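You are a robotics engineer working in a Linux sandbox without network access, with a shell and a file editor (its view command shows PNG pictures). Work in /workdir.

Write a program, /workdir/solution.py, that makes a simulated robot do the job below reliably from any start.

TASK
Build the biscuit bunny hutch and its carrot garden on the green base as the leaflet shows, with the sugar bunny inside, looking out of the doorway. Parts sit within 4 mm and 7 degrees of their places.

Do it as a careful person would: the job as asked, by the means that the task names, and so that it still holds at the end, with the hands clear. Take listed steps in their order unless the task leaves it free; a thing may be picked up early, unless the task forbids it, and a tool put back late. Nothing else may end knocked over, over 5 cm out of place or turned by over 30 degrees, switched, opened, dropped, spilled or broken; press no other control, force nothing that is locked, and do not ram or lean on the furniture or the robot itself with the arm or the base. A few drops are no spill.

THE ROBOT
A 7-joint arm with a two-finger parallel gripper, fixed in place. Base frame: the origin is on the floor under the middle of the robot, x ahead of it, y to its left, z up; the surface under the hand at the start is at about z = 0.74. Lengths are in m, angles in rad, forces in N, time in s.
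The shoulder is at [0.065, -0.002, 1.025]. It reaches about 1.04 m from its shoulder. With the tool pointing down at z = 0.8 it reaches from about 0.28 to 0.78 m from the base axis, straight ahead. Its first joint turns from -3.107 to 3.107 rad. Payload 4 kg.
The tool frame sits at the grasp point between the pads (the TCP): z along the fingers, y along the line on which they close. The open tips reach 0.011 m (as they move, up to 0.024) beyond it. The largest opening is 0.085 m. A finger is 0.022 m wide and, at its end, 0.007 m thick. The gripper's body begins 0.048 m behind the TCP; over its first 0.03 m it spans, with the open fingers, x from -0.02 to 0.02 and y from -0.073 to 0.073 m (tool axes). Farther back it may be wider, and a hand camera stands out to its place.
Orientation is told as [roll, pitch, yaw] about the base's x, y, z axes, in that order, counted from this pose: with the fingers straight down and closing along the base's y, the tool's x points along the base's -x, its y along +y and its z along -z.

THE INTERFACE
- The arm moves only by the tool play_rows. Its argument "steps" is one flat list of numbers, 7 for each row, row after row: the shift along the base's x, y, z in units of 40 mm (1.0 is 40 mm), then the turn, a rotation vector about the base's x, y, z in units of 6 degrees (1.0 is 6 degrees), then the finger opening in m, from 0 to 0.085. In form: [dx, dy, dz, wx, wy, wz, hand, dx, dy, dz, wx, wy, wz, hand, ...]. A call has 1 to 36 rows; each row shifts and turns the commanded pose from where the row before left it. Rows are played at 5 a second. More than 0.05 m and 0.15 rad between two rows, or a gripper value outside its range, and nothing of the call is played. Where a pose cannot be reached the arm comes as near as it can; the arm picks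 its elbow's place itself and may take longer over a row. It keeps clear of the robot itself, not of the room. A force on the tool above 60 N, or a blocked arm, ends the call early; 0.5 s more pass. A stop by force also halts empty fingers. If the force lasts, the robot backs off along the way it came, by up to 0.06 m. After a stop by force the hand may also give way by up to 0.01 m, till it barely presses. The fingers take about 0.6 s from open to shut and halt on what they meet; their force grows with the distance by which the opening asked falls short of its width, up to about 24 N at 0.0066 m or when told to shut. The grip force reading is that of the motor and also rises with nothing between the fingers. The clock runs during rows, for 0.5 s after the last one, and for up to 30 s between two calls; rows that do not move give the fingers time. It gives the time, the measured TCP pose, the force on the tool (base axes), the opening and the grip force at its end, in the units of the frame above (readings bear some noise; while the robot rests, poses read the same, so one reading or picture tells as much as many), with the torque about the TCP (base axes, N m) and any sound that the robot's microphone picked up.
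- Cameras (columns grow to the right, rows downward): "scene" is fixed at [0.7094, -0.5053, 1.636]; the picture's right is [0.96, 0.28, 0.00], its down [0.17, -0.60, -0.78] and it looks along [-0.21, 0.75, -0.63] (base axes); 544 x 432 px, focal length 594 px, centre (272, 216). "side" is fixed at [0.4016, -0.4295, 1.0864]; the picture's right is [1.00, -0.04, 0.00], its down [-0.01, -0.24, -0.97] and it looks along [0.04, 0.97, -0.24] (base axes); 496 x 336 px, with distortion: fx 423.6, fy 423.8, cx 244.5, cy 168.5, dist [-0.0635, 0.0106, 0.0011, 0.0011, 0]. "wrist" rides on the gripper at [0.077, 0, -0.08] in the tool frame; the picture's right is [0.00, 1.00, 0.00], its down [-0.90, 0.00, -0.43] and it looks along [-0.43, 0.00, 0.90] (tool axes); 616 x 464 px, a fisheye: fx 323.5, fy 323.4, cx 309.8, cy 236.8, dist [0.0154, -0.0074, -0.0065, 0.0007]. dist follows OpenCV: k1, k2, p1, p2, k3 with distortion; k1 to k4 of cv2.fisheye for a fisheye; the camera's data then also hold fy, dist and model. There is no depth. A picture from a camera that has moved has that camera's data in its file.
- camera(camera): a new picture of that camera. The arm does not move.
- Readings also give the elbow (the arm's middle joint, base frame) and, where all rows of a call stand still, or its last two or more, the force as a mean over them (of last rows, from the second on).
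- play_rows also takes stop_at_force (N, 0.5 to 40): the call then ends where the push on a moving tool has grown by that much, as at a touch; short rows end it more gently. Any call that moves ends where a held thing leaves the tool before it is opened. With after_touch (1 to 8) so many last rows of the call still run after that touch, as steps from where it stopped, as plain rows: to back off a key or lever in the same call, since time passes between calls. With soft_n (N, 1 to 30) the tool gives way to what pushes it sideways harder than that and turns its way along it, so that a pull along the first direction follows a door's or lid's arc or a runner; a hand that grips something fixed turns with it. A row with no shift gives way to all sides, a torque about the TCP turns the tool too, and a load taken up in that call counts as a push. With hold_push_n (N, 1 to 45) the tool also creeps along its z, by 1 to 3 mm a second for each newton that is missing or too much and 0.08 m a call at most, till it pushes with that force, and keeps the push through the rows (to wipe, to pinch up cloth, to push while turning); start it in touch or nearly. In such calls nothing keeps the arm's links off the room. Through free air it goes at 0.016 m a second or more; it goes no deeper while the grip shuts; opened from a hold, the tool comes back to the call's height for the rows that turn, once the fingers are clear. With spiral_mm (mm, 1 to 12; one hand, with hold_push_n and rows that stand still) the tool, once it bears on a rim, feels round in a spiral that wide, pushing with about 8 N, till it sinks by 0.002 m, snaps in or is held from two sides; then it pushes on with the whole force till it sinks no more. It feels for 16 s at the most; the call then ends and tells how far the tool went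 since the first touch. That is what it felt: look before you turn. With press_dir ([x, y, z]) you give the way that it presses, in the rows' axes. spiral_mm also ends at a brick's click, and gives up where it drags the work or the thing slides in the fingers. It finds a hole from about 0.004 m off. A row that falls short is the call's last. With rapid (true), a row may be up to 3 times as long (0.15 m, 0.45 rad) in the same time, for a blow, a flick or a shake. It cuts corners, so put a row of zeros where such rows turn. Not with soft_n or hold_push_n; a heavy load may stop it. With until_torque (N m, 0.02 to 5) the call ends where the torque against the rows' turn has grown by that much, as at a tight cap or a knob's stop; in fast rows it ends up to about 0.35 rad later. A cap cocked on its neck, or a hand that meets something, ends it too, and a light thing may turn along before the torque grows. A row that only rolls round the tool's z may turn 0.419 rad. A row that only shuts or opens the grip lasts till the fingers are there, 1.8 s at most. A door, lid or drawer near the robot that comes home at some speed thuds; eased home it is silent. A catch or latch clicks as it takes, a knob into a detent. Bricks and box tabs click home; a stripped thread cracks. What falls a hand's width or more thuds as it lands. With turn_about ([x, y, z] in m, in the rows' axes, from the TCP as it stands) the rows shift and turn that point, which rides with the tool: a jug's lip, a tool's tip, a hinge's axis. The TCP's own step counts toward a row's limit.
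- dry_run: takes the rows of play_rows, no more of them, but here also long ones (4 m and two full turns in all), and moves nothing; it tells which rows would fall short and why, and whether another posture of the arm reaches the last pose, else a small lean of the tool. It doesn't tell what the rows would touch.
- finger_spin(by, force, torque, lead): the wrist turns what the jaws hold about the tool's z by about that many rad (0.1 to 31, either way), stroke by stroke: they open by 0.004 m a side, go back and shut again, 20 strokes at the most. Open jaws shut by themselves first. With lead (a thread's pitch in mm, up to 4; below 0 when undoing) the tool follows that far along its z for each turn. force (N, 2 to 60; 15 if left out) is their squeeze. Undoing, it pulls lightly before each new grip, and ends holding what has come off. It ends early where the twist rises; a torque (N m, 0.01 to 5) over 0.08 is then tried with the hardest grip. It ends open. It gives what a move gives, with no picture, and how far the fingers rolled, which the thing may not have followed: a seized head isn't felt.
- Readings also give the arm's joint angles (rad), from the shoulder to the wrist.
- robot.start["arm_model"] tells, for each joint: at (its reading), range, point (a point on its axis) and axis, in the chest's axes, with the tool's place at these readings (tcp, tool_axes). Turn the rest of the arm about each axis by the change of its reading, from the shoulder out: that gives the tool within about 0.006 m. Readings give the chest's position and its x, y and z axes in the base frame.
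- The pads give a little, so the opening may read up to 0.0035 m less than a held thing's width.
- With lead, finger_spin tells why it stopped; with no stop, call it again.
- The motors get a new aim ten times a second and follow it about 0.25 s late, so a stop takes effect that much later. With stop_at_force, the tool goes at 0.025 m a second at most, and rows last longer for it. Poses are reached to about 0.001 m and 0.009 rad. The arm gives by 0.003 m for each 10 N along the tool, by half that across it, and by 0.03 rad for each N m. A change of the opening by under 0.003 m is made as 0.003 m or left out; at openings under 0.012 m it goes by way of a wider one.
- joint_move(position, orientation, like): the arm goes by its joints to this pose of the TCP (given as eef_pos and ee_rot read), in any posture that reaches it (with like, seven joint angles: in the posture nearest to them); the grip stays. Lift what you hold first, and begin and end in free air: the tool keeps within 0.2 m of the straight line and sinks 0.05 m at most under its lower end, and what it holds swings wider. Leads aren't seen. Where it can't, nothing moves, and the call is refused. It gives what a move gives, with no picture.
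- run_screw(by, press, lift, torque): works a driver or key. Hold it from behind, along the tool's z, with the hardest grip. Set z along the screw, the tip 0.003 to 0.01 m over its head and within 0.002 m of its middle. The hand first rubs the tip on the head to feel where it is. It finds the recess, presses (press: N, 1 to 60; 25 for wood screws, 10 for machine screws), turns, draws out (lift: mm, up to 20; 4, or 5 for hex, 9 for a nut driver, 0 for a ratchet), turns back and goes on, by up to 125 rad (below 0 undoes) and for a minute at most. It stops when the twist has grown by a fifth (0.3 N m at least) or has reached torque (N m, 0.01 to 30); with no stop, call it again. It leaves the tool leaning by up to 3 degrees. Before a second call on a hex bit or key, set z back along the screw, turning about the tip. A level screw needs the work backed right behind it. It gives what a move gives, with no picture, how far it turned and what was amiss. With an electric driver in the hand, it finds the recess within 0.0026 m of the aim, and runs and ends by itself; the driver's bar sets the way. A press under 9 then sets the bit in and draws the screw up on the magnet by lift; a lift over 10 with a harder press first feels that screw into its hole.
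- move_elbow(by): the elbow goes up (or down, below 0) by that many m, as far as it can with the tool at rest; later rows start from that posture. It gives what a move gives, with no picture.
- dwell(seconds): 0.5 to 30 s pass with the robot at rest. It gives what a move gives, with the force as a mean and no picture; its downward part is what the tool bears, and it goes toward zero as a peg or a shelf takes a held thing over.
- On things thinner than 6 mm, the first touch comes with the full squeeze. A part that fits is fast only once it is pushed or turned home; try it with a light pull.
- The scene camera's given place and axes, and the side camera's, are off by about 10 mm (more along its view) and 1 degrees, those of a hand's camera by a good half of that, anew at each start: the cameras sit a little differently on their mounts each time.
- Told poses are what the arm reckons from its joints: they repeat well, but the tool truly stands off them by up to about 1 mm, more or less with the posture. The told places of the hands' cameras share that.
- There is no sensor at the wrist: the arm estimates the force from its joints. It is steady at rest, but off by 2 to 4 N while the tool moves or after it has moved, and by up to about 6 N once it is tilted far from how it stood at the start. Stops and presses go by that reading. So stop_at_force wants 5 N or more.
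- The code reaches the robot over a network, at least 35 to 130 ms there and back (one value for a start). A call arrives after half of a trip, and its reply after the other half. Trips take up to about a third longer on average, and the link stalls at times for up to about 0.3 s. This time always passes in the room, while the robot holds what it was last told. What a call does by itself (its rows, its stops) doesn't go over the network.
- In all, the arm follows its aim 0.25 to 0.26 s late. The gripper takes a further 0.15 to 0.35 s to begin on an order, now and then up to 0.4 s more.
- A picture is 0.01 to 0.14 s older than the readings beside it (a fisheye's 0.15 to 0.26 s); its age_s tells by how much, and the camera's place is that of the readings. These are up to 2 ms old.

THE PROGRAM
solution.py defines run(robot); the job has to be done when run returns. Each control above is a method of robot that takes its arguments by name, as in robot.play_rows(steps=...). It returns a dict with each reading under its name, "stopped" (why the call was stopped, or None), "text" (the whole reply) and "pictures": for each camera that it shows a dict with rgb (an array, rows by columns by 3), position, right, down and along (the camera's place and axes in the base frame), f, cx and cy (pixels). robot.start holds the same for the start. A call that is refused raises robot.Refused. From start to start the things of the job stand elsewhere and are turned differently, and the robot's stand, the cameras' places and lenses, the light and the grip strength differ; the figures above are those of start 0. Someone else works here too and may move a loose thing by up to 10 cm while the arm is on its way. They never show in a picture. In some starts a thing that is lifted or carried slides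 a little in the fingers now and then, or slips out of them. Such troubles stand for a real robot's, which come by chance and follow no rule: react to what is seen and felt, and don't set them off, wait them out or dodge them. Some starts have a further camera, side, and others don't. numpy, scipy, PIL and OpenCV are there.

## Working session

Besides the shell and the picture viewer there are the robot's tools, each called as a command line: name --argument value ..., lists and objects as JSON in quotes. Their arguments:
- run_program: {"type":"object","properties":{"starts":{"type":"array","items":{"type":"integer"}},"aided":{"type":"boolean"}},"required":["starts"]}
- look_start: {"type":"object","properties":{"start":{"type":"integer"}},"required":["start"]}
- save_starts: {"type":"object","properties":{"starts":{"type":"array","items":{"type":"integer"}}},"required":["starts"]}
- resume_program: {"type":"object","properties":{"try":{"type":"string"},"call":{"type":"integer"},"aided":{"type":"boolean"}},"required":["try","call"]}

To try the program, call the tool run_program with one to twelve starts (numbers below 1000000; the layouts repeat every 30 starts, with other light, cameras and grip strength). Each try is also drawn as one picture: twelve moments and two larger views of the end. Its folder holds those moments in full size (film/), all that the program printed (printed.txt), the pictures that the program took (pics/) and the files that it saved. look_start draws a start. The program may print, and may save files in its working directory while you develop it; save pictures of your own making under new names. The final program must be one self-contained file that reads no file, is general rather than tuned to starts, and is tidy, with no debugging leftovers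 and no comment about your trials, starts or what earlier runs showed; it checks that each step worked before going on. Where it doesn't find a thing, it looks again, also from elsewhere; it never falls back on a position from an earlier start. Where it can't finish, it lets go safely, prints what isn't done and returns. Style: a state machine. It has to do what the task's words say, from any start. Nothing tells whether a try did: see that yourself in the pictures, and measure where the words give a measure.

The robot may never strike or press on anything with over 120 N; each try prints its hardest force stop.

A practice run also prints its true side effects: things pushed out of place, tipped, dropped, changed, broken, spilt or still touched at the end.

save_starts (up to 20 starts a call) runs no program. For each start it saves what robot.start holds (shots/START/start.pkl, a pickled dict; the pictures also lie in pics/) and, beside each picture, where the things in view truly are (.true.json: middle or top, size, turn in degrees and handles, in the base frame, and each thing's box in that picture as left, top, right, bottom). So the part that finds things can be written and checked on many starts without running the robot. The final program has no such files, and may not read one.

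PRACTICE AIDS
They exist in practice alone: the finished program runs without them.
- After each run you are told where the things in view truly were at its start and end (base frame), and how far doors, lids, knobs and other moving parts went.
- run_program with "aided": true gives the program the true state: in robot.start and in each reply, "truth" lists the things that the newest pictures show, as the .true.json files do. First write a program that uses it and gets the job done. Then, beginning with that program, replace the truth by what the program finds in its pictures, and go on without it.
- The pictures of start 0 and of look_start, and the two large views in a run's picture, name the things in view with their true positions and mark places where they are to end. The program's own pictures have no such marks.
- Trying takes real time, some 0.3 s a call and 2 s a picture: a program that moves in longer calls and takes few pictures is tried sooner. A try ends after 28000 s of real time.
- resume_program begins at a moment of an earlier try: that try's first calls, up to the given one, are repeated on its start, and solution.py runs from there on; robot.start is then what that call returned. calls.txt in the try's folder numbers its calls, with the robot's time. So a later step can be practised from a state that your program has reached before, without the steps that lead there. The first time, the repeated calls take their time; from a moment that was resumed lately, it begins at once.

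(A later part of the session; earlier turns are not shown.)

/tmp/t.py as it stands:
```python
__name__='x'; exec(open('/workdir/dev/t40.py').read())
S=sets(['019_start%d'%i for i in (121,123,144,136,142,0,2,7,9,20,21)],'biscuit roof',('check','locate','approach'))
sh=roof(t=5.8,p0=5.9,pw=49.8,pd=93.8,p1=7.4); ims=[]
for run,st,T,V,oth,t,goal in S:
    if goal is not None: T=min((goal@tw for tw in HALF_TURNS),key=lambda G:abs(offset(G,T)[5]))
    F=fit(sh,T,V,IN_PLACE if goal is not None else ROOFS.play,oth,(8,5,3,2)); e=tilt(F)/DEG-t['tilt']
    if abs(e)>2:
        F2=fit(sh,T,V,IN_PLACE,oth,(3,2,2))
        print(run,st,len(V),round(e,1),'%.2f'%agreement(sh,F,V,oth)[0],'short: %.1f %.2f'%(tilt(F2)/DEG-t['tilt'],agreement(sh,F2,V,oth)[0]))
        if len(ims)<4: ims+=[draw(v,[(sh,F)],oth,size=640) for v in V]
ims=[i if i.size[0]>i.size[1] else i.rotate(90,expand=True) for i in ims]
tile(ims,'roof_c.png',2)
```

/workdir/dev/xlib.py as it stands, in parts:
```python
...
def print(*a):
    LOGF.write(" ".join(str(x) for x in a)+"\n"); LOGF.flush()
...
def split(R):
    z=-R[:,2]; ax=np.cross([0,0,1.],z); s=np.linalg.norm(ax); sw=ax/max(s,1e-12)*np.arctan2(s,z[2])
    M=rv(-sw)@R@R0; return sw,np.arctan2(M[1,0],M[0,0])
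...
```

```bash
cd /workdir && for i in 041 042 043 044 045 046 047 048 049 050; do echo "== $i"; cat runs/${i}_start356/printed.txt | cut -c1-150 | head -42; done
```

```text
== 041
time: 315.9
eef_pos: [0.2792, 0.6696, 0.8372]
ee_rot: [0.0, 0.004, -1.299]
force: [0.9, -1.8, -0.9]
mean force: [0.97, -1.78, -0.58]
wrist_torque: [0.34, -0.06, -0.04]
finger_gap: 0.0036
grip_force: 38.9
joint angles: [1.264, 1.192, 0.054, 0.485, -0.052, 1.463, 0.606]
elbow: [0.184, 0.371, 1.18]
joints allow a turn about the tool's z of: [3.84, -2.618]
chest position: [-0.0, -0.0, 1.0247]
chest axes: [[1.0, 0.0, 0.0], [0.0, 1.0, 0.0], [0.0, 0.0, 1.0]]
== 042
time: 314.1
eef_pos: [0.2792, 0.6697, 0.8375]
ee_rot: [0.0, -0.005, -1.299]
force: [1.4, -1.7, 1.8]
wrist_torque: [0.25, -0.1, 0.03]
finger_gap: 0.0196
grip_force: 0.1
joint angles: [1.265, 1.204, 0.058, 0.454, -0.051, 1.487, 0.604]
elbow: [0.1829, 0.373, 1.1751]
joints allow a turn about the tool's z of: [3.84, -2.618]
chest position: [-0.0, -0.0, 1.0247]
chest axes: [[1.0, 0.0, 0.0], [0.0, 1.0, 0.0], [0.0, 0.0, 1.0]]
== 043
7.0>6.7/0.4 6.5>6.7/2.7 6.0>6.7/4.7 5.5>6.7/5.5 5.0>6.7/6.8 4.5>6.7/7.1 4.0>6.7/6.7 3.5>4.0/35.9
== 044
5.5>6.7/6.0 f0 -1.4 -0.2:0.7 -0.3:3.6 -0.3:4.7 -0.9:5.6 -2.9:4.8 -4.3:4.3 grip 5.5
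4.5>6.7/6.3 f0 -1.0 -5.1:1.4 -5.1:3.8 -5.1:5.1 -6.6:6.5 -7.4:8.0 -9.1:7.7 grip 6.9
4.1>6.7/7.0 f0 0.5 -5.5:2.4 -5.5:4.9 -5.5:6.0 -5.9:7.0 -7.4:6.4 -9.2:8.1 grip 7.4
2.5>6.5/14.4 f0 -2.6 -5.9:-0.4 -5.9:1.9 -6.0:3.3 -6.0:5.8 -6.0:8.0 -6.0:9.2 grip 14.8
== 045
12.0>12.4/0.1 2.5>3.6/38.3 2.5>3.2/38.2
12.0>12.0/0.0 2.5>3.2/12.8 2.5>3.2/12.3
12.0>12.0/0.0 2.5>3.2/12.4 2.5>3.2/12.7
12.0>12.0/0.2 2.5>3.2/13.0 2.5>3.2/12.8
5.8>6.0/0.1 2.5>3.2/11.3 2.5>3.2/11.9
5.8>6.0/0.1 2.5>3.2/11.8 2.5>3.2/12.1
5.8>6.0/0.1 2.5>3.2/11.9 2.5>3.2/12.0
5.8>6.0/0.2 2.5>3.2/11.3 2.5>3.2/11.8
10.0>10.0/0.0 2.5>3.2/13.0
14.0>13.9/0.0 2.5>3.2/13.3
14.0>13.9/0.1 2.5>3.2/12.9
16.0>16.1/0.0 2.5>3.2/13.0
12.0>12.0/0.1 1.5>3.2/37.8
12.0>12.0/0.1 0.8>3.2/38.2
5.8>6.0/0.2 1.0>3.2/38.5
12.0>12.0/0.0 3.5>4.0/0.0
== 046
4.2>4.0/35.4 4.2>3.6/34.6
4.2>4.0/5.9 4.2>4.0/5.4
4.2>4.0/4.9 4.2>4.0/5.6
4.2>4.0/5.0 4.2>4.0/5.3
4.2>4.0/4.7 4.2>4.0/5.3
5.8>6.0/0.1 2.6>3.6/13.2 2.6>3.6/13.3
5.8>6.0/0.1 2.6>3.6/13.8 2.6>3.6/13.7
5.8>6.0/0.1 2.6>4.0/4.7 2.6>3.6/10.4
5.8>6.0/0.0 2.6>3.6/13.7 2.6>3.6/13.0
5.8>6.0/0.1 2.6>3.6/10.9 2.6>3.6/11.5
5.8>6.0/0.0 2.6>3.6/11.0 2.6>3.6/11.5
5.8>6.0/0.0 2.6>3.6/11.8 2.6>3.6/12.3
6.2>6.0/0.1 3.0>3.6/10.2 3.0>3.6/10.7
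6.2>6.0/0.1 3.0>3.6/12.9 3.0>3.6/13.0
6.2>6.0/0.0 3.0>3.6/11.4 3.0>3.6/11.4
== 047
(3.0,) 39 18 16 16 15 16 16 16 16 16
(4.2,) 9 37 10 7 13 8 37 10 7 38
(5.0,) 37 36 36 37 37 37 36 36 36 36
(5.6,) 36 3 4 5 6 6 5 6 6 5
(6.0,) 6 5 6 6 5 5 5 5 5 5
(6.0, 2.8) 6>36 3>36 3>36 3>35 4>36 3>36 3>36 3>35 4>36 3>36
(9.5, 3.0) 0>18 0>16 0>16 0>15 0>16 0>16 0>16 0>16 0>16 0>16
(9.0, 6.0, 2.8) 0>0>33 0>35>34 0>4>36 0>4>36 0>1>35 0>4>36 0>4>36 0>4>36 0>3>36 0>3>14
== 048
(40, 20, 3.0) 38/6.7 18/6.7 16/6.7 16/6.7 16/6.7 15/6.7 16/6.7
(40, 20, 26, 3.0) 16/6.7 16/6.7 16/6.7 16/6.7 15/6.7 16/6.7 16/6.7
(40, 20, 9.5, 3.0) 16/6.7 16/6.7 16/6.7 16/6.7 16/6.7 16/6.7 16/6.7
(40, 20, 12, 3.0) 16/6.7 16/6.7 16/6.7 16/6.7 16/6.7 17/6.7 16/6.7
(40, 20, 6.2, 12, 3.0) 38/6.7 39/6.7 39/6.7 39/6.7 39/6.7 39/6.7 39/6.7
(40, 20, 6.2, 20, 3.0) 39/6.7 39/6.7 40/6.7 39/6.7 39/6.7 39/6.7 39/6.7
(40, 19.5, 2.5) 18/6.7 16/6.7 16/6.7 16/6.7 16/6.7 16/6.7 16/6.7
(20, 'w', 3.0) 16/6.7 16/6.7 16/6.7 16/6.7 16/6.7 16/6.7 16/6.7
(19, 3.0) 16/6.7 16/6.7 16/6.7 16/6.7 16/6.7 16/6.7 17/6.7
(21, 3.0) 16/6.7 16/6.7 16/6.7 16/6.7 16/6.7 16/6.7 16/6.7
(23, 3.0) 16/6.7 16/6.7 16/6.7 16/6.7 16/6.7 16/6.7 15/6.7
(20, 2.5) 16/6.7 16/6.7 16/6.7 16/6.7 16/6.7 16/6.7 16/6.7
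(20, 3.5) 16/6.7 16/6.7 16/6.7 16/6.7 16/6.7 16/6.7 16/6.7
(40, 20, 6.0) 2/6.7 4/6.7 4/6.7 6/6.7 5/6.7 6/6.7 6/6.7
(40, 20, 5.7) 6/6.7 6/6.7 5/6.7 5/6.7 6/6.7 5/6.7 5/6.7
== 049
(6.2, 20, 'u', 'd', 3) 39 39 39 39 39
(6.2, 20, 'u', 0, 20, 'd', 3) (34/0.0)18 (34/0.0)38 (35/0.0)18 (34/0.0)18 (35/0.0)17
(6.2, 20, 'u', 3, 20, 'd', 3) (0/3.6)39 (0/3.6)14 (0/4.0)39 (0/3.6)13 (0/4.0)39
(6.2, 20, 'u', 85, 20, 'd', 3) 14 14 13 16 14
(20, 'u', 'd', 3) 16 16 16 16 16
(20, 'u', 85, 20, 'd', 3) 13 40 39 39 13
(12.2, 14.7, 'u', 85, 20, 'd', 3) 40 16 16 39 14
(20, 'u', 0, 20, 'd', 3) (31/0.0)18 (33/0.0)18 (33/0.0)39 (35/0.0)18 (33/0.0)39
(20, 'u', 3, 20, 'd', 3) (0/1.9)39 (0/4.0)39 (0/1.9)18 (0/2.4)15 (0/2.4)13
(20, 'u', 6.2, 20, 'd', 3) 39 39 18 15 13
(20, 'u', 12, 20, 'd', 3) 15 16 16 16 16
== 050
0.0>3.6/38.4 0.0>3.2/37.9 0.0>3.2/38.1 19.5>19.9/0.2 6.0>6.0/0.0 19.5>19.9/0.1
6.0>6.0/0.1 19.5>19.2/0.0
```

```bash
cd /workdir && ls runs | wc -l; ls runs | sed 's/_.*//' | sort | uniq -c | tr '\n' ' '; echo; f=$(grep -l "put True" runs/*/printed.txt | tail -1); echo $f; grep -n -m60 "" $f | cut -c1-170; echo; head -30 runs/040_start356/calls.txt | cut -c1-220
```

```text
192
      1 003       1 004       1 005       1 006       1 007       4 008       2 009       2 010      10 011       1 012       6 013       2 014      12 015       1 016       1 017       1 018      11 019      12 020      12 021      12 022      12 023       1 024      10 025      10 026       1 027       1 028       1 029       1 030      10 031       1 032       1 033       1 034       1 035       1 036       6 037      10 038      10 039      10 040       1 041       1 042       1 043       1 044       1 045       1 046       1 047       1 048       1 049       1 050 


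1 0.1 s camera
2 3.3 s play_rows
3 3.4 s camera
4 5.0 s play_rows
5 5.0 s camera
6 7.4 s play_rows
7 7.5 s camera
8 10.6 s play_rows
9 10.7 s camera
10 14.1 s play_rows
11 14.1 s camera
12 18.1 s play_rows
13 18.1 s camera
14 20.7 s play_rows
15 20.8 s camera
16 23.4 s play_rows
17 23.4 s camera
18 26.6 s play_rows
19 26.6 s camera
20 30.6 s play_rows
21 30.7 s camera
22 33.8 s play_rows
23 33.9 s camera
24 36.3 s play_rows
25 36.3 s camera
26 39.1 s play_rows
27 39.1 s camera
28 47.0 s play_rows
29 49.2 s play_rows
30 49.2 s camera
```

```bash
cd /workdir && cat src/b_models.py | sed -n 1,114p; cat build.sh; ls dev
```

```text
# ---------------------------------------------------------------------------------------------
# The kit, what stands around it, and the hand (outlines in mm)
# ---------------------------------------------------------------------------------------------

TABLE = 0.74
SLOPE = 32 * DEG

# name: (log red/green, log blue/green), their spreads, the least brightness
COLOURS = {
    "green": ((-0.53, -0.69), (0.25, 0.3), 0.1),
    "biscuit": ((0.39, -0.62), (0.12, 0.24), 0.1),
    "orange": ((0.7, -1.15), (0.2, 0.45), 0.08),
    "yellow": ((0.09, -0.75), (0.1, 0.33), 0.15),
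    "pink": ((0.37, 0.14), (0.2, 0.17), 0.15),
    "rose": ((0.48, 0.08), (0.3, 0.17), 0.15),
    "wafer": ((0.2, -0.45), (0.11, 0.2), 0.4),
    "cocoa": ((0.4, -0.5), (0.25, 0.35), 0.03),
    "lime": ((-0.3, -0.72), (0.2, 0.3), 0.06),
    "leaf": ((-0.45, -0.85), (0.45, 0.5), 0.04),
    "white": ((0.04, -0.06), (0.12, 0.18), 0.38),
    "wood": ((0.23, -0.35), (0.09, 0.15), 0.1),
}

SLOTS = ([rectangle(-60, y, 90.3, 8.4) for y in (-37, 37)] + [rectangle(x, 0, 8.4, 59.8) for x in (-99, -21)]
         + [rectangle(62, y, 74.4, 8.4) for y in (-50, 50)] + [rectangle(112, 0, 8.4, 74.4)]
         + [circle(x, y, 7, 14) for x in (40, 80) for y in (-19, 19)])
BASE = Shape([Solid(slab(rounded(256, 132, 5), 0, 16), "green")],
             Marks(SLOTS, 16, "green", "hollow", 3 * MM), spacing=4 * MM, creases=False, flat=True)


def gable_shape(doorway):
    """A gable: the slopes end in hooks that hold the roof."""
    def eave(along, above):
        return along * np.cos(SLOPE) + above * np.sin(SLOPE), 95 - along * np.sin(SLOPE) + above * np.cos(SLOPE)

    right, left = mirrored([eave(56, 0), eave(56, -8)])
    outlines = [[(0, 95), *right, *left], *mirrored([eave(56, 6), eave(62, 6), (44, 45.5), eave(56, -14)])]
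    if doorway:
        outlines += mirrored([(18.5, 0), (44, 0), (44, 62), (18.5, 62)])
        outlines += mirrored([(18.5, 40.5), (15.7, 50.3), (18.5, 62)])
        outlines += mirrored([(15.7, 50.3), (8.7, 56.8), (18.5, 62)])
        outlines += mirrored([(8.7, 56.8), (0, 59), (0, 62), (18.5, 62)])
    else:
        outlines.append(rectangle(0, 31, 88, 62))
    return Shape([Solid(panel(outline, 6), "biscuit") for outline in outlines])


def fence_shape():
    pickets = [[(x - 5.95, 31), (x - 5.95, 32.5), (x, 37.3), (x + 5.95, 32.5), (x + 5.95, 31)]
               for x in (np.arange(6) - 2.5) * 11.9]
    return Shape([Solid(panel(outline, 6.4), "yellow") for outline in [rectangle(0, 16.25, 71.4, 32.5), *pickets]])


def roll_shape():
    cuts = np.r_[-45, np.repeat(np.arange(-36, 37, 12), 2) + np.tile([-1.5, 1.5], 7), 45]
    return Shape([Solid(slab(circle(0, 0, 6.5 + i % 2 / 10, 12), *cuts[i:i + 2]), ("wafer", "cocoa")[i % 2])
                  for i in range(15)], spacing=3 * MM)


def bunny_shape():
    """The bunny looks along its -y."""
    solids = [Solid(lathe([(12, 0), (13, 5.8), (13.3, 11.5), (11.6, 16.2), (9.6, 20.1), (6.3, 24)]), "white"),
              Solid(egg((0, -2.5, 29.6), (9.2, 9.2, 8.3)), "white"),
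              Solid(egg((0, 12, 9.3), (3.2, 3.2, 3.2), 4, 8), "white"),
              Solid(egg((0, -11.9, 29), (1.5, 0.5, 1.2), 3, 6), "rose")]
    for x in (-4.3, 4.3):
        eye = carry(turn(-0.3, 0, x / 9), egg((0, 0, 0), (1.3, 0.3, 1.3), 3, 8)) + (x, -10.6, 32.1)
        solids += [Solid(egg((x, -0.3, 43), (3.6, 1.6, 8.4), 6, 8), "white"),
                   Solid(egg((x, -2.1, 43), (1.8, 0.3, 6), 5, 6), "rose"), Solid(eye, "dark")]
    return Shape(solids, creases=False)


WINDOW_GABLE, DOORWAY_GABLE = gable_shape(False), gable_shape(True)
WALL = Shape([Solid(panel(rectangle(0, 29.6, 57.5, 59.2), 6.2), "biscuit")])
FENCE, ROLL, BUNNY = fence_shape(), roll_shape(), bunny_shape()
ROOF = Shape([Solid(slab(rectangle(0, 0, 53.2, 97.2), 0, 5.8), "biscuit"),
              Solid(slab(rectangle(0, 0, 49.8, 93.8), 5.9, 7.3), "pink"),
              Solid(lathe([(7.4, 7.4), (7.4, 19.2), (5.9, 21.9), (2.5, 23.3)], 16), "lime")],
             spacing=2.5 * MM, creases=False)
CARROT = Shape([Solid(lathe([(4, 0), (6.1, 12), (7.4, 27), (6.9, 32.7), (3.7, 34.8)], 16), "orange"),
                Solid(lathe([(2, 33.8), (5.4, 46), (3.9, 47)], 8), "leaf")], creases=False)

LEAFLET = Shape([Solid([(x, y, z) for x in (-210, 210) for y, z in ((0, 0), (141, 265), (141, 0))], "white")],
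                spacing=8 * MM, creases=False)
BOTTLE = Shape([Solid(lathe([(17, 0), (17, 62)], 12), "coloured"),
                Solid(lathe([(17, 62), (17, 72), (4, 102)], 12), "white")], spacing=5 * MM, creases=False)

WIDE_OPEN = 0.085
WRIST = Shape([Solid(points, "dark") for points in (
    slab(circle(0, 0, 42, 10), -137, -90), box((-57, -30), (-19, 19), (-123, -79)),
    box((30, 98), (-26, 26), (-119, -82)), box((0, 81), (-46, 46), (-166, -136)),
    slab(circle(0, 0, 48, 10), -360, -137))], spacing=8 * MM)


def tip_reach(gap):
    """How far the finger tips stand beyond the TCP at this opening."""
    return np.sqrt(57.5 ** 2 - (gap / MM / 2 - 5.5) ** 2) * MM - 33.3 * MM


@lru_cache(maxsize=None)
def _fingers(half):
    tip = tip_reach(2 * half * MM) / MM
    pieces = [box((-11, 11), (half, half + 7), (tip - 38, tip)),
              box((-7.5, 7.5), (half + 7, half + 13.5), (tip - 38, tip - 6)),
              box((-15, 15), (half, half + 32), (tip - 52, tip - 36)) + box((-19, 19), (6, 66 + half / 5), (-85, -60))]
    return Shape([Solid(np.multiply(piece, (1, side, 1)), "dark") for piece in pieces for side in (-1, 1)]
                 + [Solid(box((-20, 20), (-42, 42), (-100, -48)), "dark")], spacing=4 * MM)


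def fingers(gap):
    """The gripper at this opening, in the tool's frame."""
    return _fingers(round(gap / MM * 2) / 4)
#!/bin/sh
cd /workdir
if [ "$1" = final ]; then cat src/[a-y]_*.py | grep -v '#DEV$' > solution.py; else cat src/[a-y]_*.py dev/wrap.py | sed -e "s/^_LIMIT = 99/_LIMIT = ${1:-99}/" -e "s/^_DROP = {}/_DROP = dict(${2:-})/" > solution.py; fi
python -c "import ast;ast.parse(open('/workdir/solution.py').read())" && wc -l solution.py
cal007.pkl
calls.py
camlib.py
chk.py
col.pkl
dv.py
ed.py
end330.txt
end340.txt
end350.txt
falls.pkl
final_v1.py
final_v4.py
hand.py
lay.py
models.py
notes_grip.txt
ov.sh
probe1.py
rect.py
routes.pkl
sheet.py
show.sh
slides.py
slip.py
slips.py
src_v1
src_v3
stats.py
t1.py
t10.py
t11.py
t12.py
t13.py
t14.py
t15.py
t16.py
t17.py
t18.py
t19.py
t2.py
t20.py
t21.py
t22.py
t23.py
t24.py
t25.py
t26.py
t27.py
t28.py
t3.py
t30.py
t31.py
t32.py
t33.py
t4.py
t40.py
t41.py
t5.py
t50.py
t51.py
t52.py
t53.py
t54.py
t55.py
t56.py
t57.py
t58.py
t59.py
t6.py
t60.py
t61.py
t62.py
t63.py
t64.py
t65.py
t66.py
t67.py
t68.py
t69.py
t7.py
t70.py
t8.py
t80.py
t81.py
t82.py
t83.py
t84.py
t85.py
t86.py
t87.py
t88.py
t89.py
t9.py
t90.py
t91.py
t92.py
t93.py
t94.py
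t95.py
t96.py
wrap.py
x1.py
x2.py
x3.py
x4.py
x5.py
x6.py
x7.py
xlib.py
```

```bash
cd /workdir && ls runs/031* | head -30; ls -la runs/040_start356 | head -20; cat dev/wrap.py; for t in 93 94 95 96; do echo "--- t$t"; cat dev/t$t.py | head -40; done
```

```text
runs/031_start320:
calls.txt
film
film.png
pics
printed.txt
solution.py

runs/031_start321:
calls.txt
film
film.png
pics
printed.txt
solution.py

runs/031_start322:
calls.txt
film
film.png
pics
printed.txt
solution.py

runs/031_start323:
calls.txt
film
film.png
pics
printed.txt
total 1368
drwxr-xr-x   4 agent agent    4096 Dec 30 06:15 .
drwxr-xr-x 194 agent agent    4096 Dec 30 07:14 ..
-rw-r--r--   1 agent agent    9346 Jan  1  1970 calls.txt
drwxr-xr-x   2 agent agent    4096 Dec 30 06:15 film
-rw-r--r--   1 agent agent 1236606 Jan  1  1970 film.png
drwxr-xr-x   2 agent agent   12288 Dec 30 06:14 pics
-rw-r--r--   1 agent agent      36 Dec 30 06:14 printed.txt
-rw-r--r--   1 agent agent  121765 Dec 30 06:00 solution.py


import pickle as _pickle, time as _time, traceback as _tb
_run = run
_LOG = open("dev.txt", "w")
_SNAPS = []
_LIMIT = 99
class _Stop(Exception): pass
np.set_printoptions(linewidth=200, precision=1, suppress=True)
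def _note(*a):
    _LOG.write(" ".join(str(x) for x in a) + "\n"); _LOG.flush()
def _r(v): return (np.asarray(v) / MM_DEG).round(1) + 0.0
def _snap(job):
    sc = job.scene
    return dict(call=len(PROXY.calls), state=_state.now, white=job.white, mount=job.mount, tool=job.arm.T, gap=job.arm.gap, grasp=job.grasp and job.grasp.T,
                base=sc and sc.base, part=sc and job.part in sc.parts and sc.parts.index(job.part), place=job.place and PLACES.index(job.place) if job.place in PLACES else None,
                parts=sc and [(p.kind.name, p.T, PLACES.index(p.place) if p.place in PLACES else None) for p in sc.parts],
                fixtures=sc and [([k.shape for k in FIXTURE_KINDS].index(s), T) for s, T in sc.fixtures])
def _state(job, state):
    _state.now, _state.job = state.__name__, job
    if _state.now == "pick": _FAULT.arm(job)
    if _state.now == "choose" and sum(p.place is not None for p in job.scene.parts) >= _LIMIT: raise _Stop()
    _SNAPS.append(dict(_snap(job), what="state"))
    _note("%s %s [%d] t%.0f cpu%.0f" % (state.__name__, job.part.kind.name if job.part and state.__name__ == "locate" else "", len(PROXY.calls), PROXY.time, _time.process_time()))
def _true(part, T=None):
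    T = part.T if T is None else T
    ts = [t for t in PROXY.truth or [] if t["name"] == part.kind.name]
    if not ts: return ""
    c = part.kind.centre(T); t = min(ts, key=lambda t: length(c - t["centre"]))
    half = 360 if part.kind is BUNNIES else 180
    dy = 0 if part.kind is CARROTS else (heading(T) / DEG - t["yaw"] + half / 2) % half - half / 2
    return "err %s y%.0f t%.0f/%d" % (((c - t["centre"]) / MM).round(0) + 0.0, dy, tilt(T) / DEG, t["tilt"])
def _seen(job, view):
    _SNAPS.append(dict(_snap(job), what="view"))
    if job.load: _note("     held", _true(job.part))
def _off(sc, part, place, goal, angle):
    d = (part.centre - part.kind.centre(goal)) @ sc.base[:3, :3]
    if length(d) < 0.02: _note("   off %s" % place.name, _r(np.r_[d, angle, 0, 0])[:4])
def _plan(job, a):
    b, c = Stop(job.scene, job.part, job.target).stance(a.grasp)
    _note("   plan %.1f+%.1f to %s slant %.0f/%.0f lean %.1f/%.1f open %.0f roll %.1f/%.1f" % (a.cost, c, job.target.name, 180 - tilt(a.held) / DEG, 180 - tilt(b.held) / DEG, a.lean / DEG, b.lean / DEG, a.opening / MM, posture(a.held)[2], posture(b.held)[2]))
def _confirmed(scene, part, T, share, last):
    _note("   fit %s %.2f %.2f" % (part.kind.name[-6:], share, last), _r(offset(part.T, T)), _true(part, T), "face %.1f" % face_evidence(T[None], part.views)[0] if part.kind is BUNNIES else "")
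def _stock(job, views):
    sc = job.scene; truth = PROXY.all
    s = "   stock fix %s" % "".join(str(sum(sh is k.shape for sh, _ in sc.fixtures)) for k in FIXTURE_KINDS)
    for k in PART_KINDS:
        ps = [p for p in sc.parts if p.kind is k]; ts = [t for t in truth.get(k.name, [])]
        s += " %s:%s" % (k.name[-4:], ",".join("%.0f" % (min(length(p.centre - t["centre"]) for t in ts) / MM) if ts else "?" for p in ps if p.place is None))
    _note(s, "door", [round(float(DOORWAY_GABLES.telltale(p.T, views)), 2) for p in sc.parts if p.kind in PANEL_KINDS[:2]])
_DROP = {}
class _Fault:
    """Practice only: opens the fingers in mid-carry to exercise the recovery."""
    rng = at = None; count = 0
    def arm(s, job):
        if s.rng is None: s.rng = np.random.default_rng(int(abs(job.mount[:3, 3]).sum() * 1e9) + _DROP.get("seed", 0))
        p = _DROP.get(job.part.kind.name.split()[-1], 0)
        s.at = s.rng.random() if s.rng.random() < p and s.count < _DROP.get("most", 3) and job.target in PLACES and not getattr(s, "just", False) else None
        s.just = s.at is not None
    def rows(s, kw):
        job = getattr(_state, "job", None)
        if s.at is None or _state.now != "carry_over" or not job.load: return False
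        rows = np.reshape(kw["steps"], (-1, 7)).copy(); i = int(s.at * max(len(rows) - 3, 1))
        rows[i:, 6] = min(job.grasp.width + .007, .085); rows = np.vstack([rows[:i + 3], [[0] * 6 + [rows[-1, 6]]] * 3])
        kw["steps"] = rows.ravel().tolist(); s.at = None; s.count += 1
        _note("   FORCED", job.part.kind.name, i); return True
_FAULT = _Fault()
class _Proxy:
    def __init__(s, robot):
        s.robot, s.start, s.Refused, s.calls = robot, robot.start, robot.Refused, []
        s.truth, s.time, s.all = robot.start.get("truth"), 0, {}
    def __getattr__(s, name):
        def call(**kw):
            forced = name == "play_rows" and _FAULT.rows(kw)
            try: reply = getattr(s.robot, name)(**kw)
            except s.robot.Refused as e:
                s.calls.append((name, kw, e.args)); _note("REFUSED", name, e); raise
            if forced: reply = dict(reply, stopped="forced: the held thing left the tool")
            slim = dict(reply); slim["pictures"] = {c: {k: v for k, v in p.items() if k != "rgb"} for c, p in (reply.get("pictures") or {}).items()}
            s.calls.append((name, kw, slim)); s.time = reply.get("time", s.time)
            if name == "camera" and reply.get("truth"):
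                s.truth = reply["truth"]
                for t in s.truth: s.all.setdefault(t["name"], []).append(t); s.all[t["name"]] = s.all[t["name"]][-60:]
            text = reply.get("text", "")
            if name != "dry_run" and reply.get("stopped") and ("stop_at_force" not in kw or "left" in reply["stopped"]): _note("     STOP", len(s.calls), reply["stopped"][:140])
            elif name != "dry_run" and reply.get("stopped"): _note("     stop", reply["stopped"][:60])
            for l in text.split("\n"):
                if "sound" in l or "heard" in l: _note("     SOUND", l[:120])
            return reply
        return call
def run(robot):
    global PROXY
    PROXY = _Proxy(robot)
    try: _run(PROXY)
    except _Stop: pass
    except Exception:
        _note(_tb.format_exc()); raise
    finally:
        _pickle.dump(dict(start=robot.start, calls=PROXY.calls, snaps=_SNAPS), open("calls.pkl", "wb"))
--- t93
# grip readings by kind in logged runs
import glob,re,collections,numpy as np
D=collections.defaultdict(list)
for f in sorted(glob.glob('/workdir/runs/0[12]*/dev.txt')+glob.glob('/workdir/runs/03*/dev.txt')):
    k=None
    for l in open(f):
        m=re.match(r'locate (.*?) \[',l)
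        if m: k=m.group(1)
        m=re.match(r'\s+gap (\S+) grip (\S+)',l)
        if m and k: D[k].append((float(m.group(1)),float(m.group(2)),f.split('/')[-2]))
for k,v in D.items():
    a=np.array([x[:2] for x in v]); print('%-16s n%4d gap'%(k,len(v)),np.percentile(a[:,0],[0,5,50,95,100]).round(1),'grip',np.percentile(a[:,1],[0,5,25,50,75,95,100]).round(1), [x for x in sorted(v,key=lambda x:-x[1])[:3]])
--- t94
# grip readings by start in logged runs
import glob,re,collections,numpy as np
rows=[]
for f in sorted(glob.glob('/workdir/runs/019*/dev.txt')+glob.glob('/workdir/runs/02[0-3]*/dev.txt')):
    k=None; D=collections.defaultdict(list)
    for l in open(f):
        m=re.match(r'locate (.*?) \[',l)
        if m: k=m.group(1).split()[-1]
        m=re.match(r'\s+gap (\S+) grip (\S+)',l)
        if m and k and (float(m.group(1))<30): D[k].append(float(m.group(2)))
    if D['gable'] and D['bunny'] and D['fence']: rows.append((np.median(D['gable']),f.split('/')[-2][9:],D))
for g,s,D in sorted(rows,key=lambda r:r[0])[::3]:
    print(s,' | '.join(k[:3]+' '+' '.join('%.0f'%x for x in D[k][:3]) for k in ('bunny','gable','wall','fence','roof','carrot')))
--- t95
# is the medium grip that of leaning stances; how often do panels meet the rim
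import glob,re,collections,numpy as np
C=collections.Counter(); P=collections.Counter()
for f in sorted(glob.glob('/workdir/runs/019*/dev.txt')+glob.glob('/workdir/runs/02[0-3]*/dev.txt')):
    k=None; G=[]; lean=0; first=False
    for l in open(f):
        m=re.match(r'locate (.*?) \[',l)
        if m: k=m.group(1).split()[-1]
        m=re.search(r'plan .* lean (\S+)/',l)
        if m: lean=float(m.group(1))
        m=re.match(r'\s+gap (\S+) grip (\S+)',l)
        if m and k in('gable','wall','fence') and float(m.group(1))<10: G.append([lean>0,float(m.group(2)),None]); first=True
        m=re.match(r'\s+put (\w+) \[(.*)\]',l)
        if m and first and G: G[-1][2]=(m.group(1),float(m.group(2).split()[2])>4); first=False
    if len(G)>=6:
        top=max(g[1] for g in G)
        for le,g,p in G: C[le,'full' if g>.7*top else 'medium']+=1; P['full' if g>.7*top else 'medium',p]+=1
print('lean,grip',dict(C)); print('grip,(touched,short)',dict(P))
--- t96
# gap against grip for the biscuit panels
import glob,re,collections,numpy as np
D=collections.defaultdict(list)
for f in sorted(glob.glob('/workdir/runs/01[59]*/dev.txt')+glob.glob('/workdir/runs/0[23]*/dev.txt')):
    k=None
    for l in open(f):
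        m=re.match(r'locate (.*?) \[',l)
        if m: k=m.group(1)
        m=re.match(r'\s+gap (\S+) grip (\S+)',l)
        if m and k in('window gable','doorway gable','biscuit wall') and float(m.group(1))<10: D[k].append((float(m.group(1)),float(m.group(2))))
for k,v in D.items():
    a=np.array(v); print(k,' | '.join('%d-%d n%d %.1f..%.1f'%(lo,lo+4,len(s),s.min(),s.max()) for lo in range(6,42,4) for s in [a[(a[:,1]>=lo)&(a[:,1]<lo+4),0]] if len(s)))
```

```bash
cd /workdir && cat > dev/t97.py <<'E'
# first puts by kind: how often short, and what the following probes were
import glob,re,collections,numpy as np
C=collections.defaultdict(collections.Counter); L=[]
for f in sorted(glob.glob('/workdir/runs/01[59]*/dev.txt')+glob.glob('/workdir/runs/0[23]*/dev.txt')):
    k=None; seq=None
    for l in open(f):
        m=re.match(r'locate (.*?) \[',l)
        if m: k=m.group(1)
        if l.startswith('pick'): seq=[]; L.append((k,f.split('/')[-2],seq))
        m=re.match(r'\s+put (\w+) \[(.*)\]',l)
        if m and seq is not None: seq.append((m.group(1)=='True',*map(float,m.group(2).split())))
for k,f,seq in L:
    if seq:
        z=seq[0][3] if seq[0][0] else -9
        C[k]['free' if not seq[0][0] else '<1.5' if z<1.5 else '<4' if z<4 else '<8.5' if z<8.5 else 'rim']+=1
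for k,c in C.items(): print(k,dict(c))
for k,f,seq in L:
    if seq and ('gable' in k or 'wall' in k) and seq[0][0] and seq[0][3]>4: print(k,f,[(s[1],s[2],s[3]) for s in seq[:5]])
E
python dev/t97.py; python dev/t93.py; python dev/t96.py; python dev/t94.py
```

```text
sugar bunny {'free': 81, '<1.5': 14, '<4': 2, 'rim': 1}
window gable {'free': 56, '<8.5': 4, 'rim': 3, '<1.5': 5, '<4': 4}
biscuit wall {'free': 109, 'rim': 19, '<4': 4, '<8.5': 2, '<1.5': 2}
doorway gable {'free': 45, 'rim': 5, '<4': 5, '<8.5': 3}
biscuit roof {'free': 106, '<4': 1, '<1.5': 3}
wafer roll {'free': 52}
marzipan carrot {'<1.5': 16, 'free': 172, '<4': 14, 'rim': 1}
sugar fence {'free': 84, '<4': 16, 'rim': 14, '<8.5': 5, '<1.5': 6}
window gable 015_start123 [(-0.5, 0.0, 4.2)]
window gable 015_start123 [(0.3, 0.2, 13.8), (-0.5, 0.9, 13.6), (0.5, -0.9, 13.3), (1.5, 1.7, 13.2), (-0.4, -0.2, 13.2)]
window gable 015_start136 [(0.1, -0.5, 7.1), (-0.6, -0.2, 7.4), (0.1, -1.5, 7.2), (0.5, 0.7, 7.3), (-1.2, 0.1, 7.5)]
biscuit wall 015_start138 [(-0.5, -0.2, 11.4), (-1.2, 0.3, 10.9), (-0.1, -0.4, 10.6), (0.7, 1.3, 12.4), (-1.1, -0.1, 1.1)]
biscuit wall 015_start139 [(-0.3, 0.3, 12.3), (-0.7, 1.2, 12.0), (0.4, -1.0, 12.1), (0.1, 0.8, 12.2), (-0.6, 0.2, 2.1)]
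biscuit wall 015_start144 [(0.1, -0.2, 9.7), (-0.6, 1.2, 12.2), (-0.3, -0.8, 0.0)]
doorway gable 015_start146 [(0.3, 0.1, 10.3), (-0.7, 0.8, 0.6)]
biscuit wall 019_start0 [(0.2, -0.8, 9.8), (1.5, -1.2, 0.6)]
biscuit wall 019_start136 [(0.7, 0.2, 10.9), (1.9, -0.9, 1.2)]
biscuit wall 019_start2 [(-0.7, 0.2, 9.5), (1.1, 0.1, 0.8)]
biscuit wall 019_start2 [(-0.2, 0.5, 11.9), (1.2, 0.4, 7.9)]
biscuit wall 019_start7 [(-0.2, 0.8, 13.1), (0.8, 0.0, 11.4), (-1.3, -0.5, 10.0), (-0.1, 0.4, 1.0)]
doorway gable 019_start7 [(-1.1, -0.6, 11.2), (2.0, -0.1, 12.7), (-0.8, 0.0, 1.1)]
doorway gable 020_start213 [(-0.1, 0.8, 9.7), (1.0, -0.1, 1.0), (1.1, 1.4, -1.9)]
biscuit wall 020_start214 [(-0.5, 0.5, 11.2), (1.1, 0.3, 0.5)]
doorway gable 021_start230 [(-1.0, 0.2, 9.5), (0.7, -0.1, 11.8), (-0.5, 0.8, 0.8)]
window gable 021_start234 [(0.8, 0.5, 10.6), (2.8, 0.1, 9.0), (-0.1, 0.8, 10.2), (0.2, 1.1, 8.5)]
biscuit wall 021_start239 [(-0.3, -0.5, 7.0)]
biscuit wall 022_start244 [(0.4, -0.6, 10.1), (1.3, -0.5, 1.3)]
biscuit wall 022_start244 [(-0.8, -0.4, 15.2), (1.3, -0.4, 4.6)]
doorway gable 022_start244 [(-0.2, 0.6, 4.9)]
biscuit wall 022_start245 [(0.6, 0.0, 10.4), (1.2, -0.1, 1.2)]
biscuit wall 022_start245 [(0.4, -0.4, 10.4), (1.6, 0.0, 1.8)]
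biscuit wall 022_start246 [(0.4, -0.2, 5.3)]
doorway gable 022_start247 [(-0.3, 0.6, 7.8)]
window gable 022_start248 [(0.9, 0.3, 5.2)]
doorway gable 022_start250 [(0.9, -0.3, 4.7)]
biscuit wall 022_start253 [(-0.3, -0.4, 10.5), (1.2, -0.2, 0.8)]
biscuit wall 023_start242 [(-0.4, -0.5, 9.5), (1.3, -0.7, 0.1)]
biscuit wall 023_start250 [(0.1, 0.8, 13.7), (1.3, -0.1, 5.4)]
doorway gable 023_start250 [(-0.7, -0.2, 15.2), (0.5, 0.0, 15.5), (-0.5, 1.0, 15.5), (0.5, 1.7, 15.4), (0.7, -0.6, 15.3)]
biscuit wall 023_start255 [(0.2, 0.2, 11.2), (1.6, -0.8, 1.5)]
biscuit wall 023_start259 [(0.3, -0.1, 11.3), (1.5, -0.1, 1.6)]
window gable 023_start262 [(-0.6, 0.3, 15.7), (0.8, 0.6, 25.6), (-2.7, 0.3, 23.6), (0.8, 1.4, 21.7), (-0.8, -0.2, 20.2)]
biscuit wall 023_start262 [(-0.5, 0.0, 9.0), (1.3, -0.3, 0.6)]
window gable 027_start316 [(-0.7, -0.5, 5.5)]
sugar bunny      n 128 gap [23.8 25.1 25.2 25.7 26.8] grip [ 0.1  3.   4.4  5.7  7.5 10.5 12.4] [(25.4, 12.4, '020_start222'), (25.3, 12.3, '037_start28'), (25.2, 11.8, '020_start218')]
window gable     n  86 gap [3.9 4.3 6.  6.8 6.9] grip [ 7.5  9.3 18.9 25.2 32.6 39.8 41.8] [(4.3, 41.8, '015_start121'), (4.3, 41.5, '019_start121'), (4.3, 40.6, '023_start254')]
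biscuit wall     n 167 gap [ 4.7  5.2  6.4 57.1 59.5] grip [ 4.1  8.2 14.9 24.4 31.2 38.8 40.8] [(6.0, 40.8, '019_start121'), (5.3, 40.7, '015_start121'), (6.0, 40.5, '015_start121')]
doorway gable    n  72 gap [3.6 4.3 6.  6.8 6.8] grip [ 8.5 11.5 17.6 25.2 33.7 40.3 40.8] [(4.3, 40.8, '023_start254'), (4.9, 40.6, '023_start254'), (3.6, 40.5, '019_start121')]
biscuit roof     n 145 gap [12.  14.  14.8 14.9 15. ] grip [ 0.   3.4  5.2  6.2  7.4 10.  11.3] [(14.8, 11.3, '023_start254'), (14.9, 10.8, '019_start121'), (14.8, 10.2, '022_start250')]
wafer roll       n  84 gap [ 7.6  9.7 12.  12.5 12.6] grip [ 0.   0.   0.8  1.1  1.4  3.9 14.1] [(7.6, 14.1, '013_start13'), (10.6, 7.0, '013_start12'), (11.2, 4.8, '013_start11')]
marzipan carrot  n 263 gap [11.1 13.9 14.4 14.5 47.6] grip [ 0.7  4.2  5.6  7.   8.5 11.1 16.1] [(14.4, 16.1, '023_start242'), (46.7, 12.6, '021_start237'), (14.4, 12.3, '019_start2')]
sugar fence      n 157 gap [ 6.6  6.7  6.8  7.1 72. ] grip [ 7.   9.2 16.2 24.8 31.1 39.  41.8] [(6.7, 41.8, '019_start121'), (6.7, 41.8, '021_start233'), (6.7, 41.3, '019_start121')]
window gable 6-10 n5 6.0..6.9 | 10-14 n9 6.4..6.8 | 14-18 n5 4.8..6.8 | 18-22 n11 5.5..6.5 | 22-26 n14 5.6..6.5 | 26-30 n8 4.7..6.1 | 30-34 n9 4.7..5.9 | 34-38 n8 4.5..6.0 | 38-42 n9 3.9..5.2
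biscuit wall 6-10 n11 6.7..6.9 | 10-14 n14 4.8..6.8 | 14-18 n13 6.4..6.9 | 18-22 n15 6.1..6.9 | 22-26 n21 5.9..6.8 | 26-30 n21 5.1..6.8 | 30-34 n15 5.1..6.8 | 34-38 n19 5.2..6.5 | 38-42 n13 4.7..6.4
doorway gable 6-10 n3 6.7..6.8 | 10-14 n6 4.8..6.8 | 14-18 n9 6.3..6.8 | 18-22 n6 6.3..6.5 | 22-26 n9 5.6..6.5 | 26-30 n9 5.5..6.5 | 30-34 n4 4.8..6.0 | 34-38 n8 4.8..6.0 | 38-42 n10 3.6..5.3
248 bun 3 3 3 | gab 8 9 8 | wal 7 17 9 | fen 7 18 8 | roo 3 3 | car 4 4 3
234 bun 4 | gab 10 27 12 | wal 25 11 | fen 12 11 10 | roo 6 0 6 | car 6 6 6
7 bun 8 5 | gab 14 18 | wal 14 15 | fen 17 16 14 | roo 6 7 7 | car 8 8 10
258 bun 4 | gab 10 25 | wal 10 25 | fen 11 25 10 | roo 6 4 | car 6 6 4
259 bun 2 | gab 20 20 | wal 20 8 | fen 10 9 20 | roo 6 3 | car 5 5 4
0 bun 6 4 | gab 22 23 23 | wal 21 22 | fen 11 21 22 | roo 5 5 | car 7 7 7
123 bun 5 | gab 26 24 | wal 26 24 | fen 25 23 25 | roo 5 6 | car 8 8 8
251 bun 8 | gab 28 28 | wal 26 27 | fen 27 28 27 | roo 7 6 | car 7 7 8
237 bun 5 | gab 32 31 | wal 30 31 | fen 31 31 31 | roo 5 7 | car 7 8 7
260 bun 5 | gab 33 34 | wal 33 15 | fen 33 33 14 | roo 7 4 5 | car 6 7 7
250 bun 8 | gab 36 35 | wal 34 36 | fen 35 35 36 | roo 10 10 10 | car 11 11 11
121 bun 6 | gab 42 39 40 | wal 38 41 | fen 41 41 42 | roo 11 7 | car 9 8 8
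```

```bash
cd /workdir && cat runs/049_start356/solution.py; echo ------; cat runs/044_start356/solution.py
```

```text
import numpy as np
def run(robot):
    z0 = robot.start["eef_pos"][2]
    last = dict(r=robot.start, o=20)
    def to(o, n=4):
        last["o"] = o
        last["r"] = robot.play_rows(steps=[0, 0, 0, 0, 0, 0, o / 1000] * n)
    def z(h):
        d = (z0 + h - last["r"]["eef_pos"][2]) / 0.04 / 4
        last["r"] = robot.play_rows(steps=[0, 0, d, 0, 0, 0, last["o"] / 1000] * 4 + [0, 0, 0, 0, 0, 0, last["o"] / 1000])
    U, D = "u", "d"
    for seq in [(6.2, 20, U, D, 3), (6.2, 20, U, 0, 20, D, 3), (6.2, 20, U, 3, 20, D, 3), (6.2, 20, U, 85, 20, D, 3),
                (20, U, D, 3), (20, U, 85, 20, D, 3), (12.2, 14.7, U, 85, 20, D, 3), (20, U, 0, 20, D, 3), (20, U, 3, 20, D, 3),
                (20, U, 6.2, 20, D, 3), (20, U, 12, 20, D, 3)]:
        out = []
        for k in range(5):
            air = ""
            for o in seq:
                z(0.05) if o == U else z(0) if o == D else to(o)
                if o in (0, 3) and last["r"]["eef_pos"][2] > z0 + 0.02:
                    air = "(%.0f/%.1f)" % (last["r"]["grip_force"], last["r"]["finger_gap"] * 1000)
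            out.append(air + "%.0f" % last["r"]["grip_force"])
            if seq[0] == 6.2:
                to(20)
        print(seq, " ".join(out))
------
def run(robot):
    def to(o, n=6):
        r = robot.play_rows(steps=[0, 0, 0, 0, 0, 0, o / 1000] * n)
        return r, "%.1f>%.1f/%.1f" % (o, r["finger_gap"] * 1000, r["grip_force"])
    z0 = robot.start["eef_pos"][2]
    for o in (5.5, 4.5, 4.1, 2.5):
        r, text = to(o)
        out = [text, "f0 %.1f" % r["force"][2]]
        for i in range(6):
            r = robot.play_rows(steps=[0, 0, -0.02, 0, 0, 0, o / 1000] * 2 + [0, 0, 0, 0, 0, 0, o / 1000] * 2)
            out.append("%.1f:%.1f" % ((r["eef_pos"][2] - z0) * 1000, r["force"][2]))
        out.append("grip %.1f" % r["grip_force"])
        r, _ = to(14)
        robot.play_rows(steps=[0, 0, (z0 - r["eef_pos"][2]) / 0.04, 0, 0, 0, 0.014] + [0, 0, 0, 0, 0, 0, 0.014] * 2)
        print(" ".join(out))
```

```bash
cd /workdir && cat > solution.py <<'E'
import numpy as np
def run(robot):
    z0 = robot.start["eef_pos"][2]
    last = dict(r=robot.start, o=20)
    def rows(os, dz=0, **kw):
        last["o"] = os[-1]
        last["r"] = robot.play_rows(steps=[v for i, o in enumerate(os) for v in (0, 0, dz * (-1) ** i, 0, 0, 0, o / 1000)], **kw)
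    def z(h, o=None):
        o = last["o"] if o is None else o
        d = (z0 + h - last["r"]["eef_pos"][2]) / 0.04 / 3
        last["r"] = robot.play_rows(steps=[0, 0, d, 0, 0, 0, o / 1000] * 3 + [0, 0, 0, 0, 0, 0, o / 1000]); last["o"] = o
    def prelude(k):
        rows([20] * 2)
        if k % 2:
            rows([6.2] * 3); rows([20] * 2)
        else:
            z(0.05); rows([85] * 2); rows([19.5] * 2); z(0)
    P = [([[3] * 4], {}), ([[16, 13, 10, 7, 4, 4, 4, 4]], {}), ([[10] * 3 + [7] * 4 + [3.5] * 4], {}), ([[7.4] * 4, [4.0] * 4], {}), ([[7.4] * 4, [3] * 4], {}),
         ([[7.4] * 4, [5] * 4], {}), ([[6] * 4, [4] * 4], {}), ([[6] * 4, [5] * 4, [4] * 4], {}), ([[3] * 8], dict(dz=0.004)),
         ([[3, 5.9, 5.9, 5.9, 5.9]], {}), ([[3]], {}), ([[9] * 4, [4.4] * 4], {}), ([[3.7] * 4], {}), ([[4.6] * 4], {})]
    for calls, kw in P:
        out = []
        for k in range(8):
            prelude(k)
            g = []
            for c in calls:
                rows(c, **kw); g.append("%.0f" % last["r"]["grip_force"])
            out.append(">".join(g))
        print([sorted(set(c), reverse=True) for c in calls], kw or "", " ".join(out))
E
echo "solution.py is a PROBE again; restore with ./build.sh final" >> dev/notes_grip.txt
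```

```text
(no output)
```

resume_program --try "040_start356" --call 372

```text
start 356: the program ran to its end; ended at 1644 s after 616 calls; force stops 0; side effects: bh front broken; bh fence is still touched; picture: runs/051_start356/film.png
truly, at the start (base frame, m): garden base middle [0.478, 0.496, 0.748], turned -49.0 degrees; window gable middle [0.327, 0.683, 0.792], turned -74.0 degrees; doorway gable middle [0.279, 0.669, 0.792], turned -74.0 degrees; biscuit wall middle [0.23, 0.656, 0.774], turned -74.0 degrees; biscuit wall middle [0.182, 0.643, 0.774], turned -74.0 degrees; sugar fence middle [0.65, 0.36, 0.763], turned -46.0 degrees; sugar fence middle [0.622, 0.334, 0.763], turned -46.0 degrees; sugar fence middle [0.595, 0.307, 0.763], turned -46.0 degrees; marzipan carrot middle [0.607, 0.146, 0.763], turned -126.0 degrees; marzipan carrot middle [0.641, 0.189, 0.763], turned 44.0 degrees; marzipan carrot middle [0.41, 0.317, 0.768], turned -38.0 degrees; marzipan carrot middle [0.452, 0.245, 0.763], turned 164.0 degrees; biscuit roof middle [0.153, 0.529, 0.752], turned -130.0 degrees; biscuit roof middle [0.356, 0.385, 0.757], turned 47.0 degrees; wafer roll middle [0.264, 0.458, 0.751], turned 132.0 degrees; sugar bunny middle [0.712, 0.216, 0.765], turned 81.0 degrees
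truly, at the end (base frame, m): garden base middle [0.478, 0.496, 0.748], turned -49.0 degrees; doorway gable middle [0.411, 0.517, 0.792], turned -49.0 degrees; biscuit wall middle [0.464, 0.512, 0.774], turned -139.0 degrees; biscuit wall middle [0.414, 0.571, 0.774], turned -139.0 degrees; sugar fence middle [0.65, 0.36, 0.763], turned -46.0 degrees; sugar fence middle [0.623, 0.334, 0.763], turned -46.0 degrees; sugar fence middle [0.595, 0.308, 0.763], turned -46.0 degrees; marzipan carrot middle [0.491, 0.453, 0.767], turned 54.0 degrees; marzipan carrot middle [0.519, 0.478, 0.767], turned -150.0 degrees; marzipan carrot middle [0.516, 0.423, 0.767], turned 7.0 degrees; marzipan carrot middle [0.545, 0.447, 0.767], turned 165.0 degrees; biscuit roof middle [0.418, 0.563, 0.835], turned 130.0 degrees; biscuit roof middle [0.458, 0.517, 0.835], turned 130.0 degrees; wafer roll middle [0.438, 0.54, 0.849], turned 130.0 degrees; garden holder middle [0.589, 0.302, 0.747], turned -46.0 degrees; pink icing bottle middle [0.718, 0.131, 0.787], turned -45.0 degrees
[[3]]  14 39 16 40 15 39 39 40
[[16, 13, 10, 7, 4]]  11 12 7 13 7 8 7 10
[[10, 7, 3.5]]  40 16 39 16 36 16 38 33
[[7.4], [4.0]]  0>8 0>14 2>34 0>13 0>13 0>11 0>9 0>8
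[[7.4], [3]]  1>14 0>39 0>39 0>39 0>33 0>39 0>18 0>39
[[7.4], [5]]  0>6 0>8 0>5 0>8 0>34 0>5 1>35 0>6
[[6], [4]]  6>38 5>36 1>10 4>36 6>38 5>37 3>35 5>36
[[6], [5], [4]]  34>8>12 4>36>36 0>34>34 5>5>36 5>5>37 5>5>36 3>36>36 4>36>36
[[3]] {'dz': 0.004} 38 39 40 39 39 39 13 38
[[5.9, 3]]  7 7 34 6 35 6 35 35
[[3]]  14 39 14 39 14 38 14 38
[[9], [4.4]]  0>10 0>10 0>9 0>10 0>37 0>37 0>10 0>11
[[3.7]]  14 11 12 10 38 12 38 12
[[4.6]]  37 12 6 37 11 10 37 12
```

```bash
cd /workdir && echo "051: in-call ramp [16,13,10,7,4,4,4,4] from 20 gave 8/8 medium (7-13); all other profiles mixed, even 6.0 gave full once" >> dev/notes_grip.txt && cat > solution.py <<'E'
import numpy as np
def run(robot):
    z0 = robot.start["eef_pos"][2]
    last = dict(r=robot.start, o=20)
    def rows(os, dz=0, **kw):
        last["o"] = os[-1]
        last["r"] = robot.play_rows(steps=[v for i, o in enumerate(os) for v in (0, 0, dz * (-1) ** i, 0, 0, 0, o / 1000)], **kw)
    def z(h, o=None):
        o = last["o"] if o is None else o
        d = (z0 + h - last["r"]["eef_pos"][2]) / 0.04 / 3
        last["r"] = robot.play_rows(steps=[0, 0, d, 0, 0, 0, o / 1000] * 3 + [0, 0, 0, 0, 0, 0, o / 1000]); last["o"] = o
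    def prelude(k):
        rows([20] * 2)
        if k % 3 == 0:
            rows([6.2] * 3); rows([20] * 2)
        else:
            z(0.05); rows([85] * 2); rows([19.5 + k % 4 * 0.3] * 2); z(0)
    P = [[16, 13, 10, 7, 4, 4, 4, 4], [15.5, 12.4, 9.3, 6.2, 3.1, 3.1, 3.1, 3.1], [16.4, 13.2, 10, 6.8, 3.6, 3.6, 3.6, 3.6],
         list(np.linspace(19, 4, 16)) + [4] * 3, list(np.linspace(19, 3, 17)) + [3] * 3, [12, 8, 4, 4, 4, 4]]
    for c in P:
        out = []
        for k in range(20):
            prelude(k)
            t = last["r"]["time"]
            rows(c); out.append("%.0f" % last["r"]["grip_force"])
        print(np.round(sorted(set(c), reverse=True), 1)[-5:], "%.1fs" % (last["r"]["time"] - t), " ".join(out))
E
```

```text
(no output)
```

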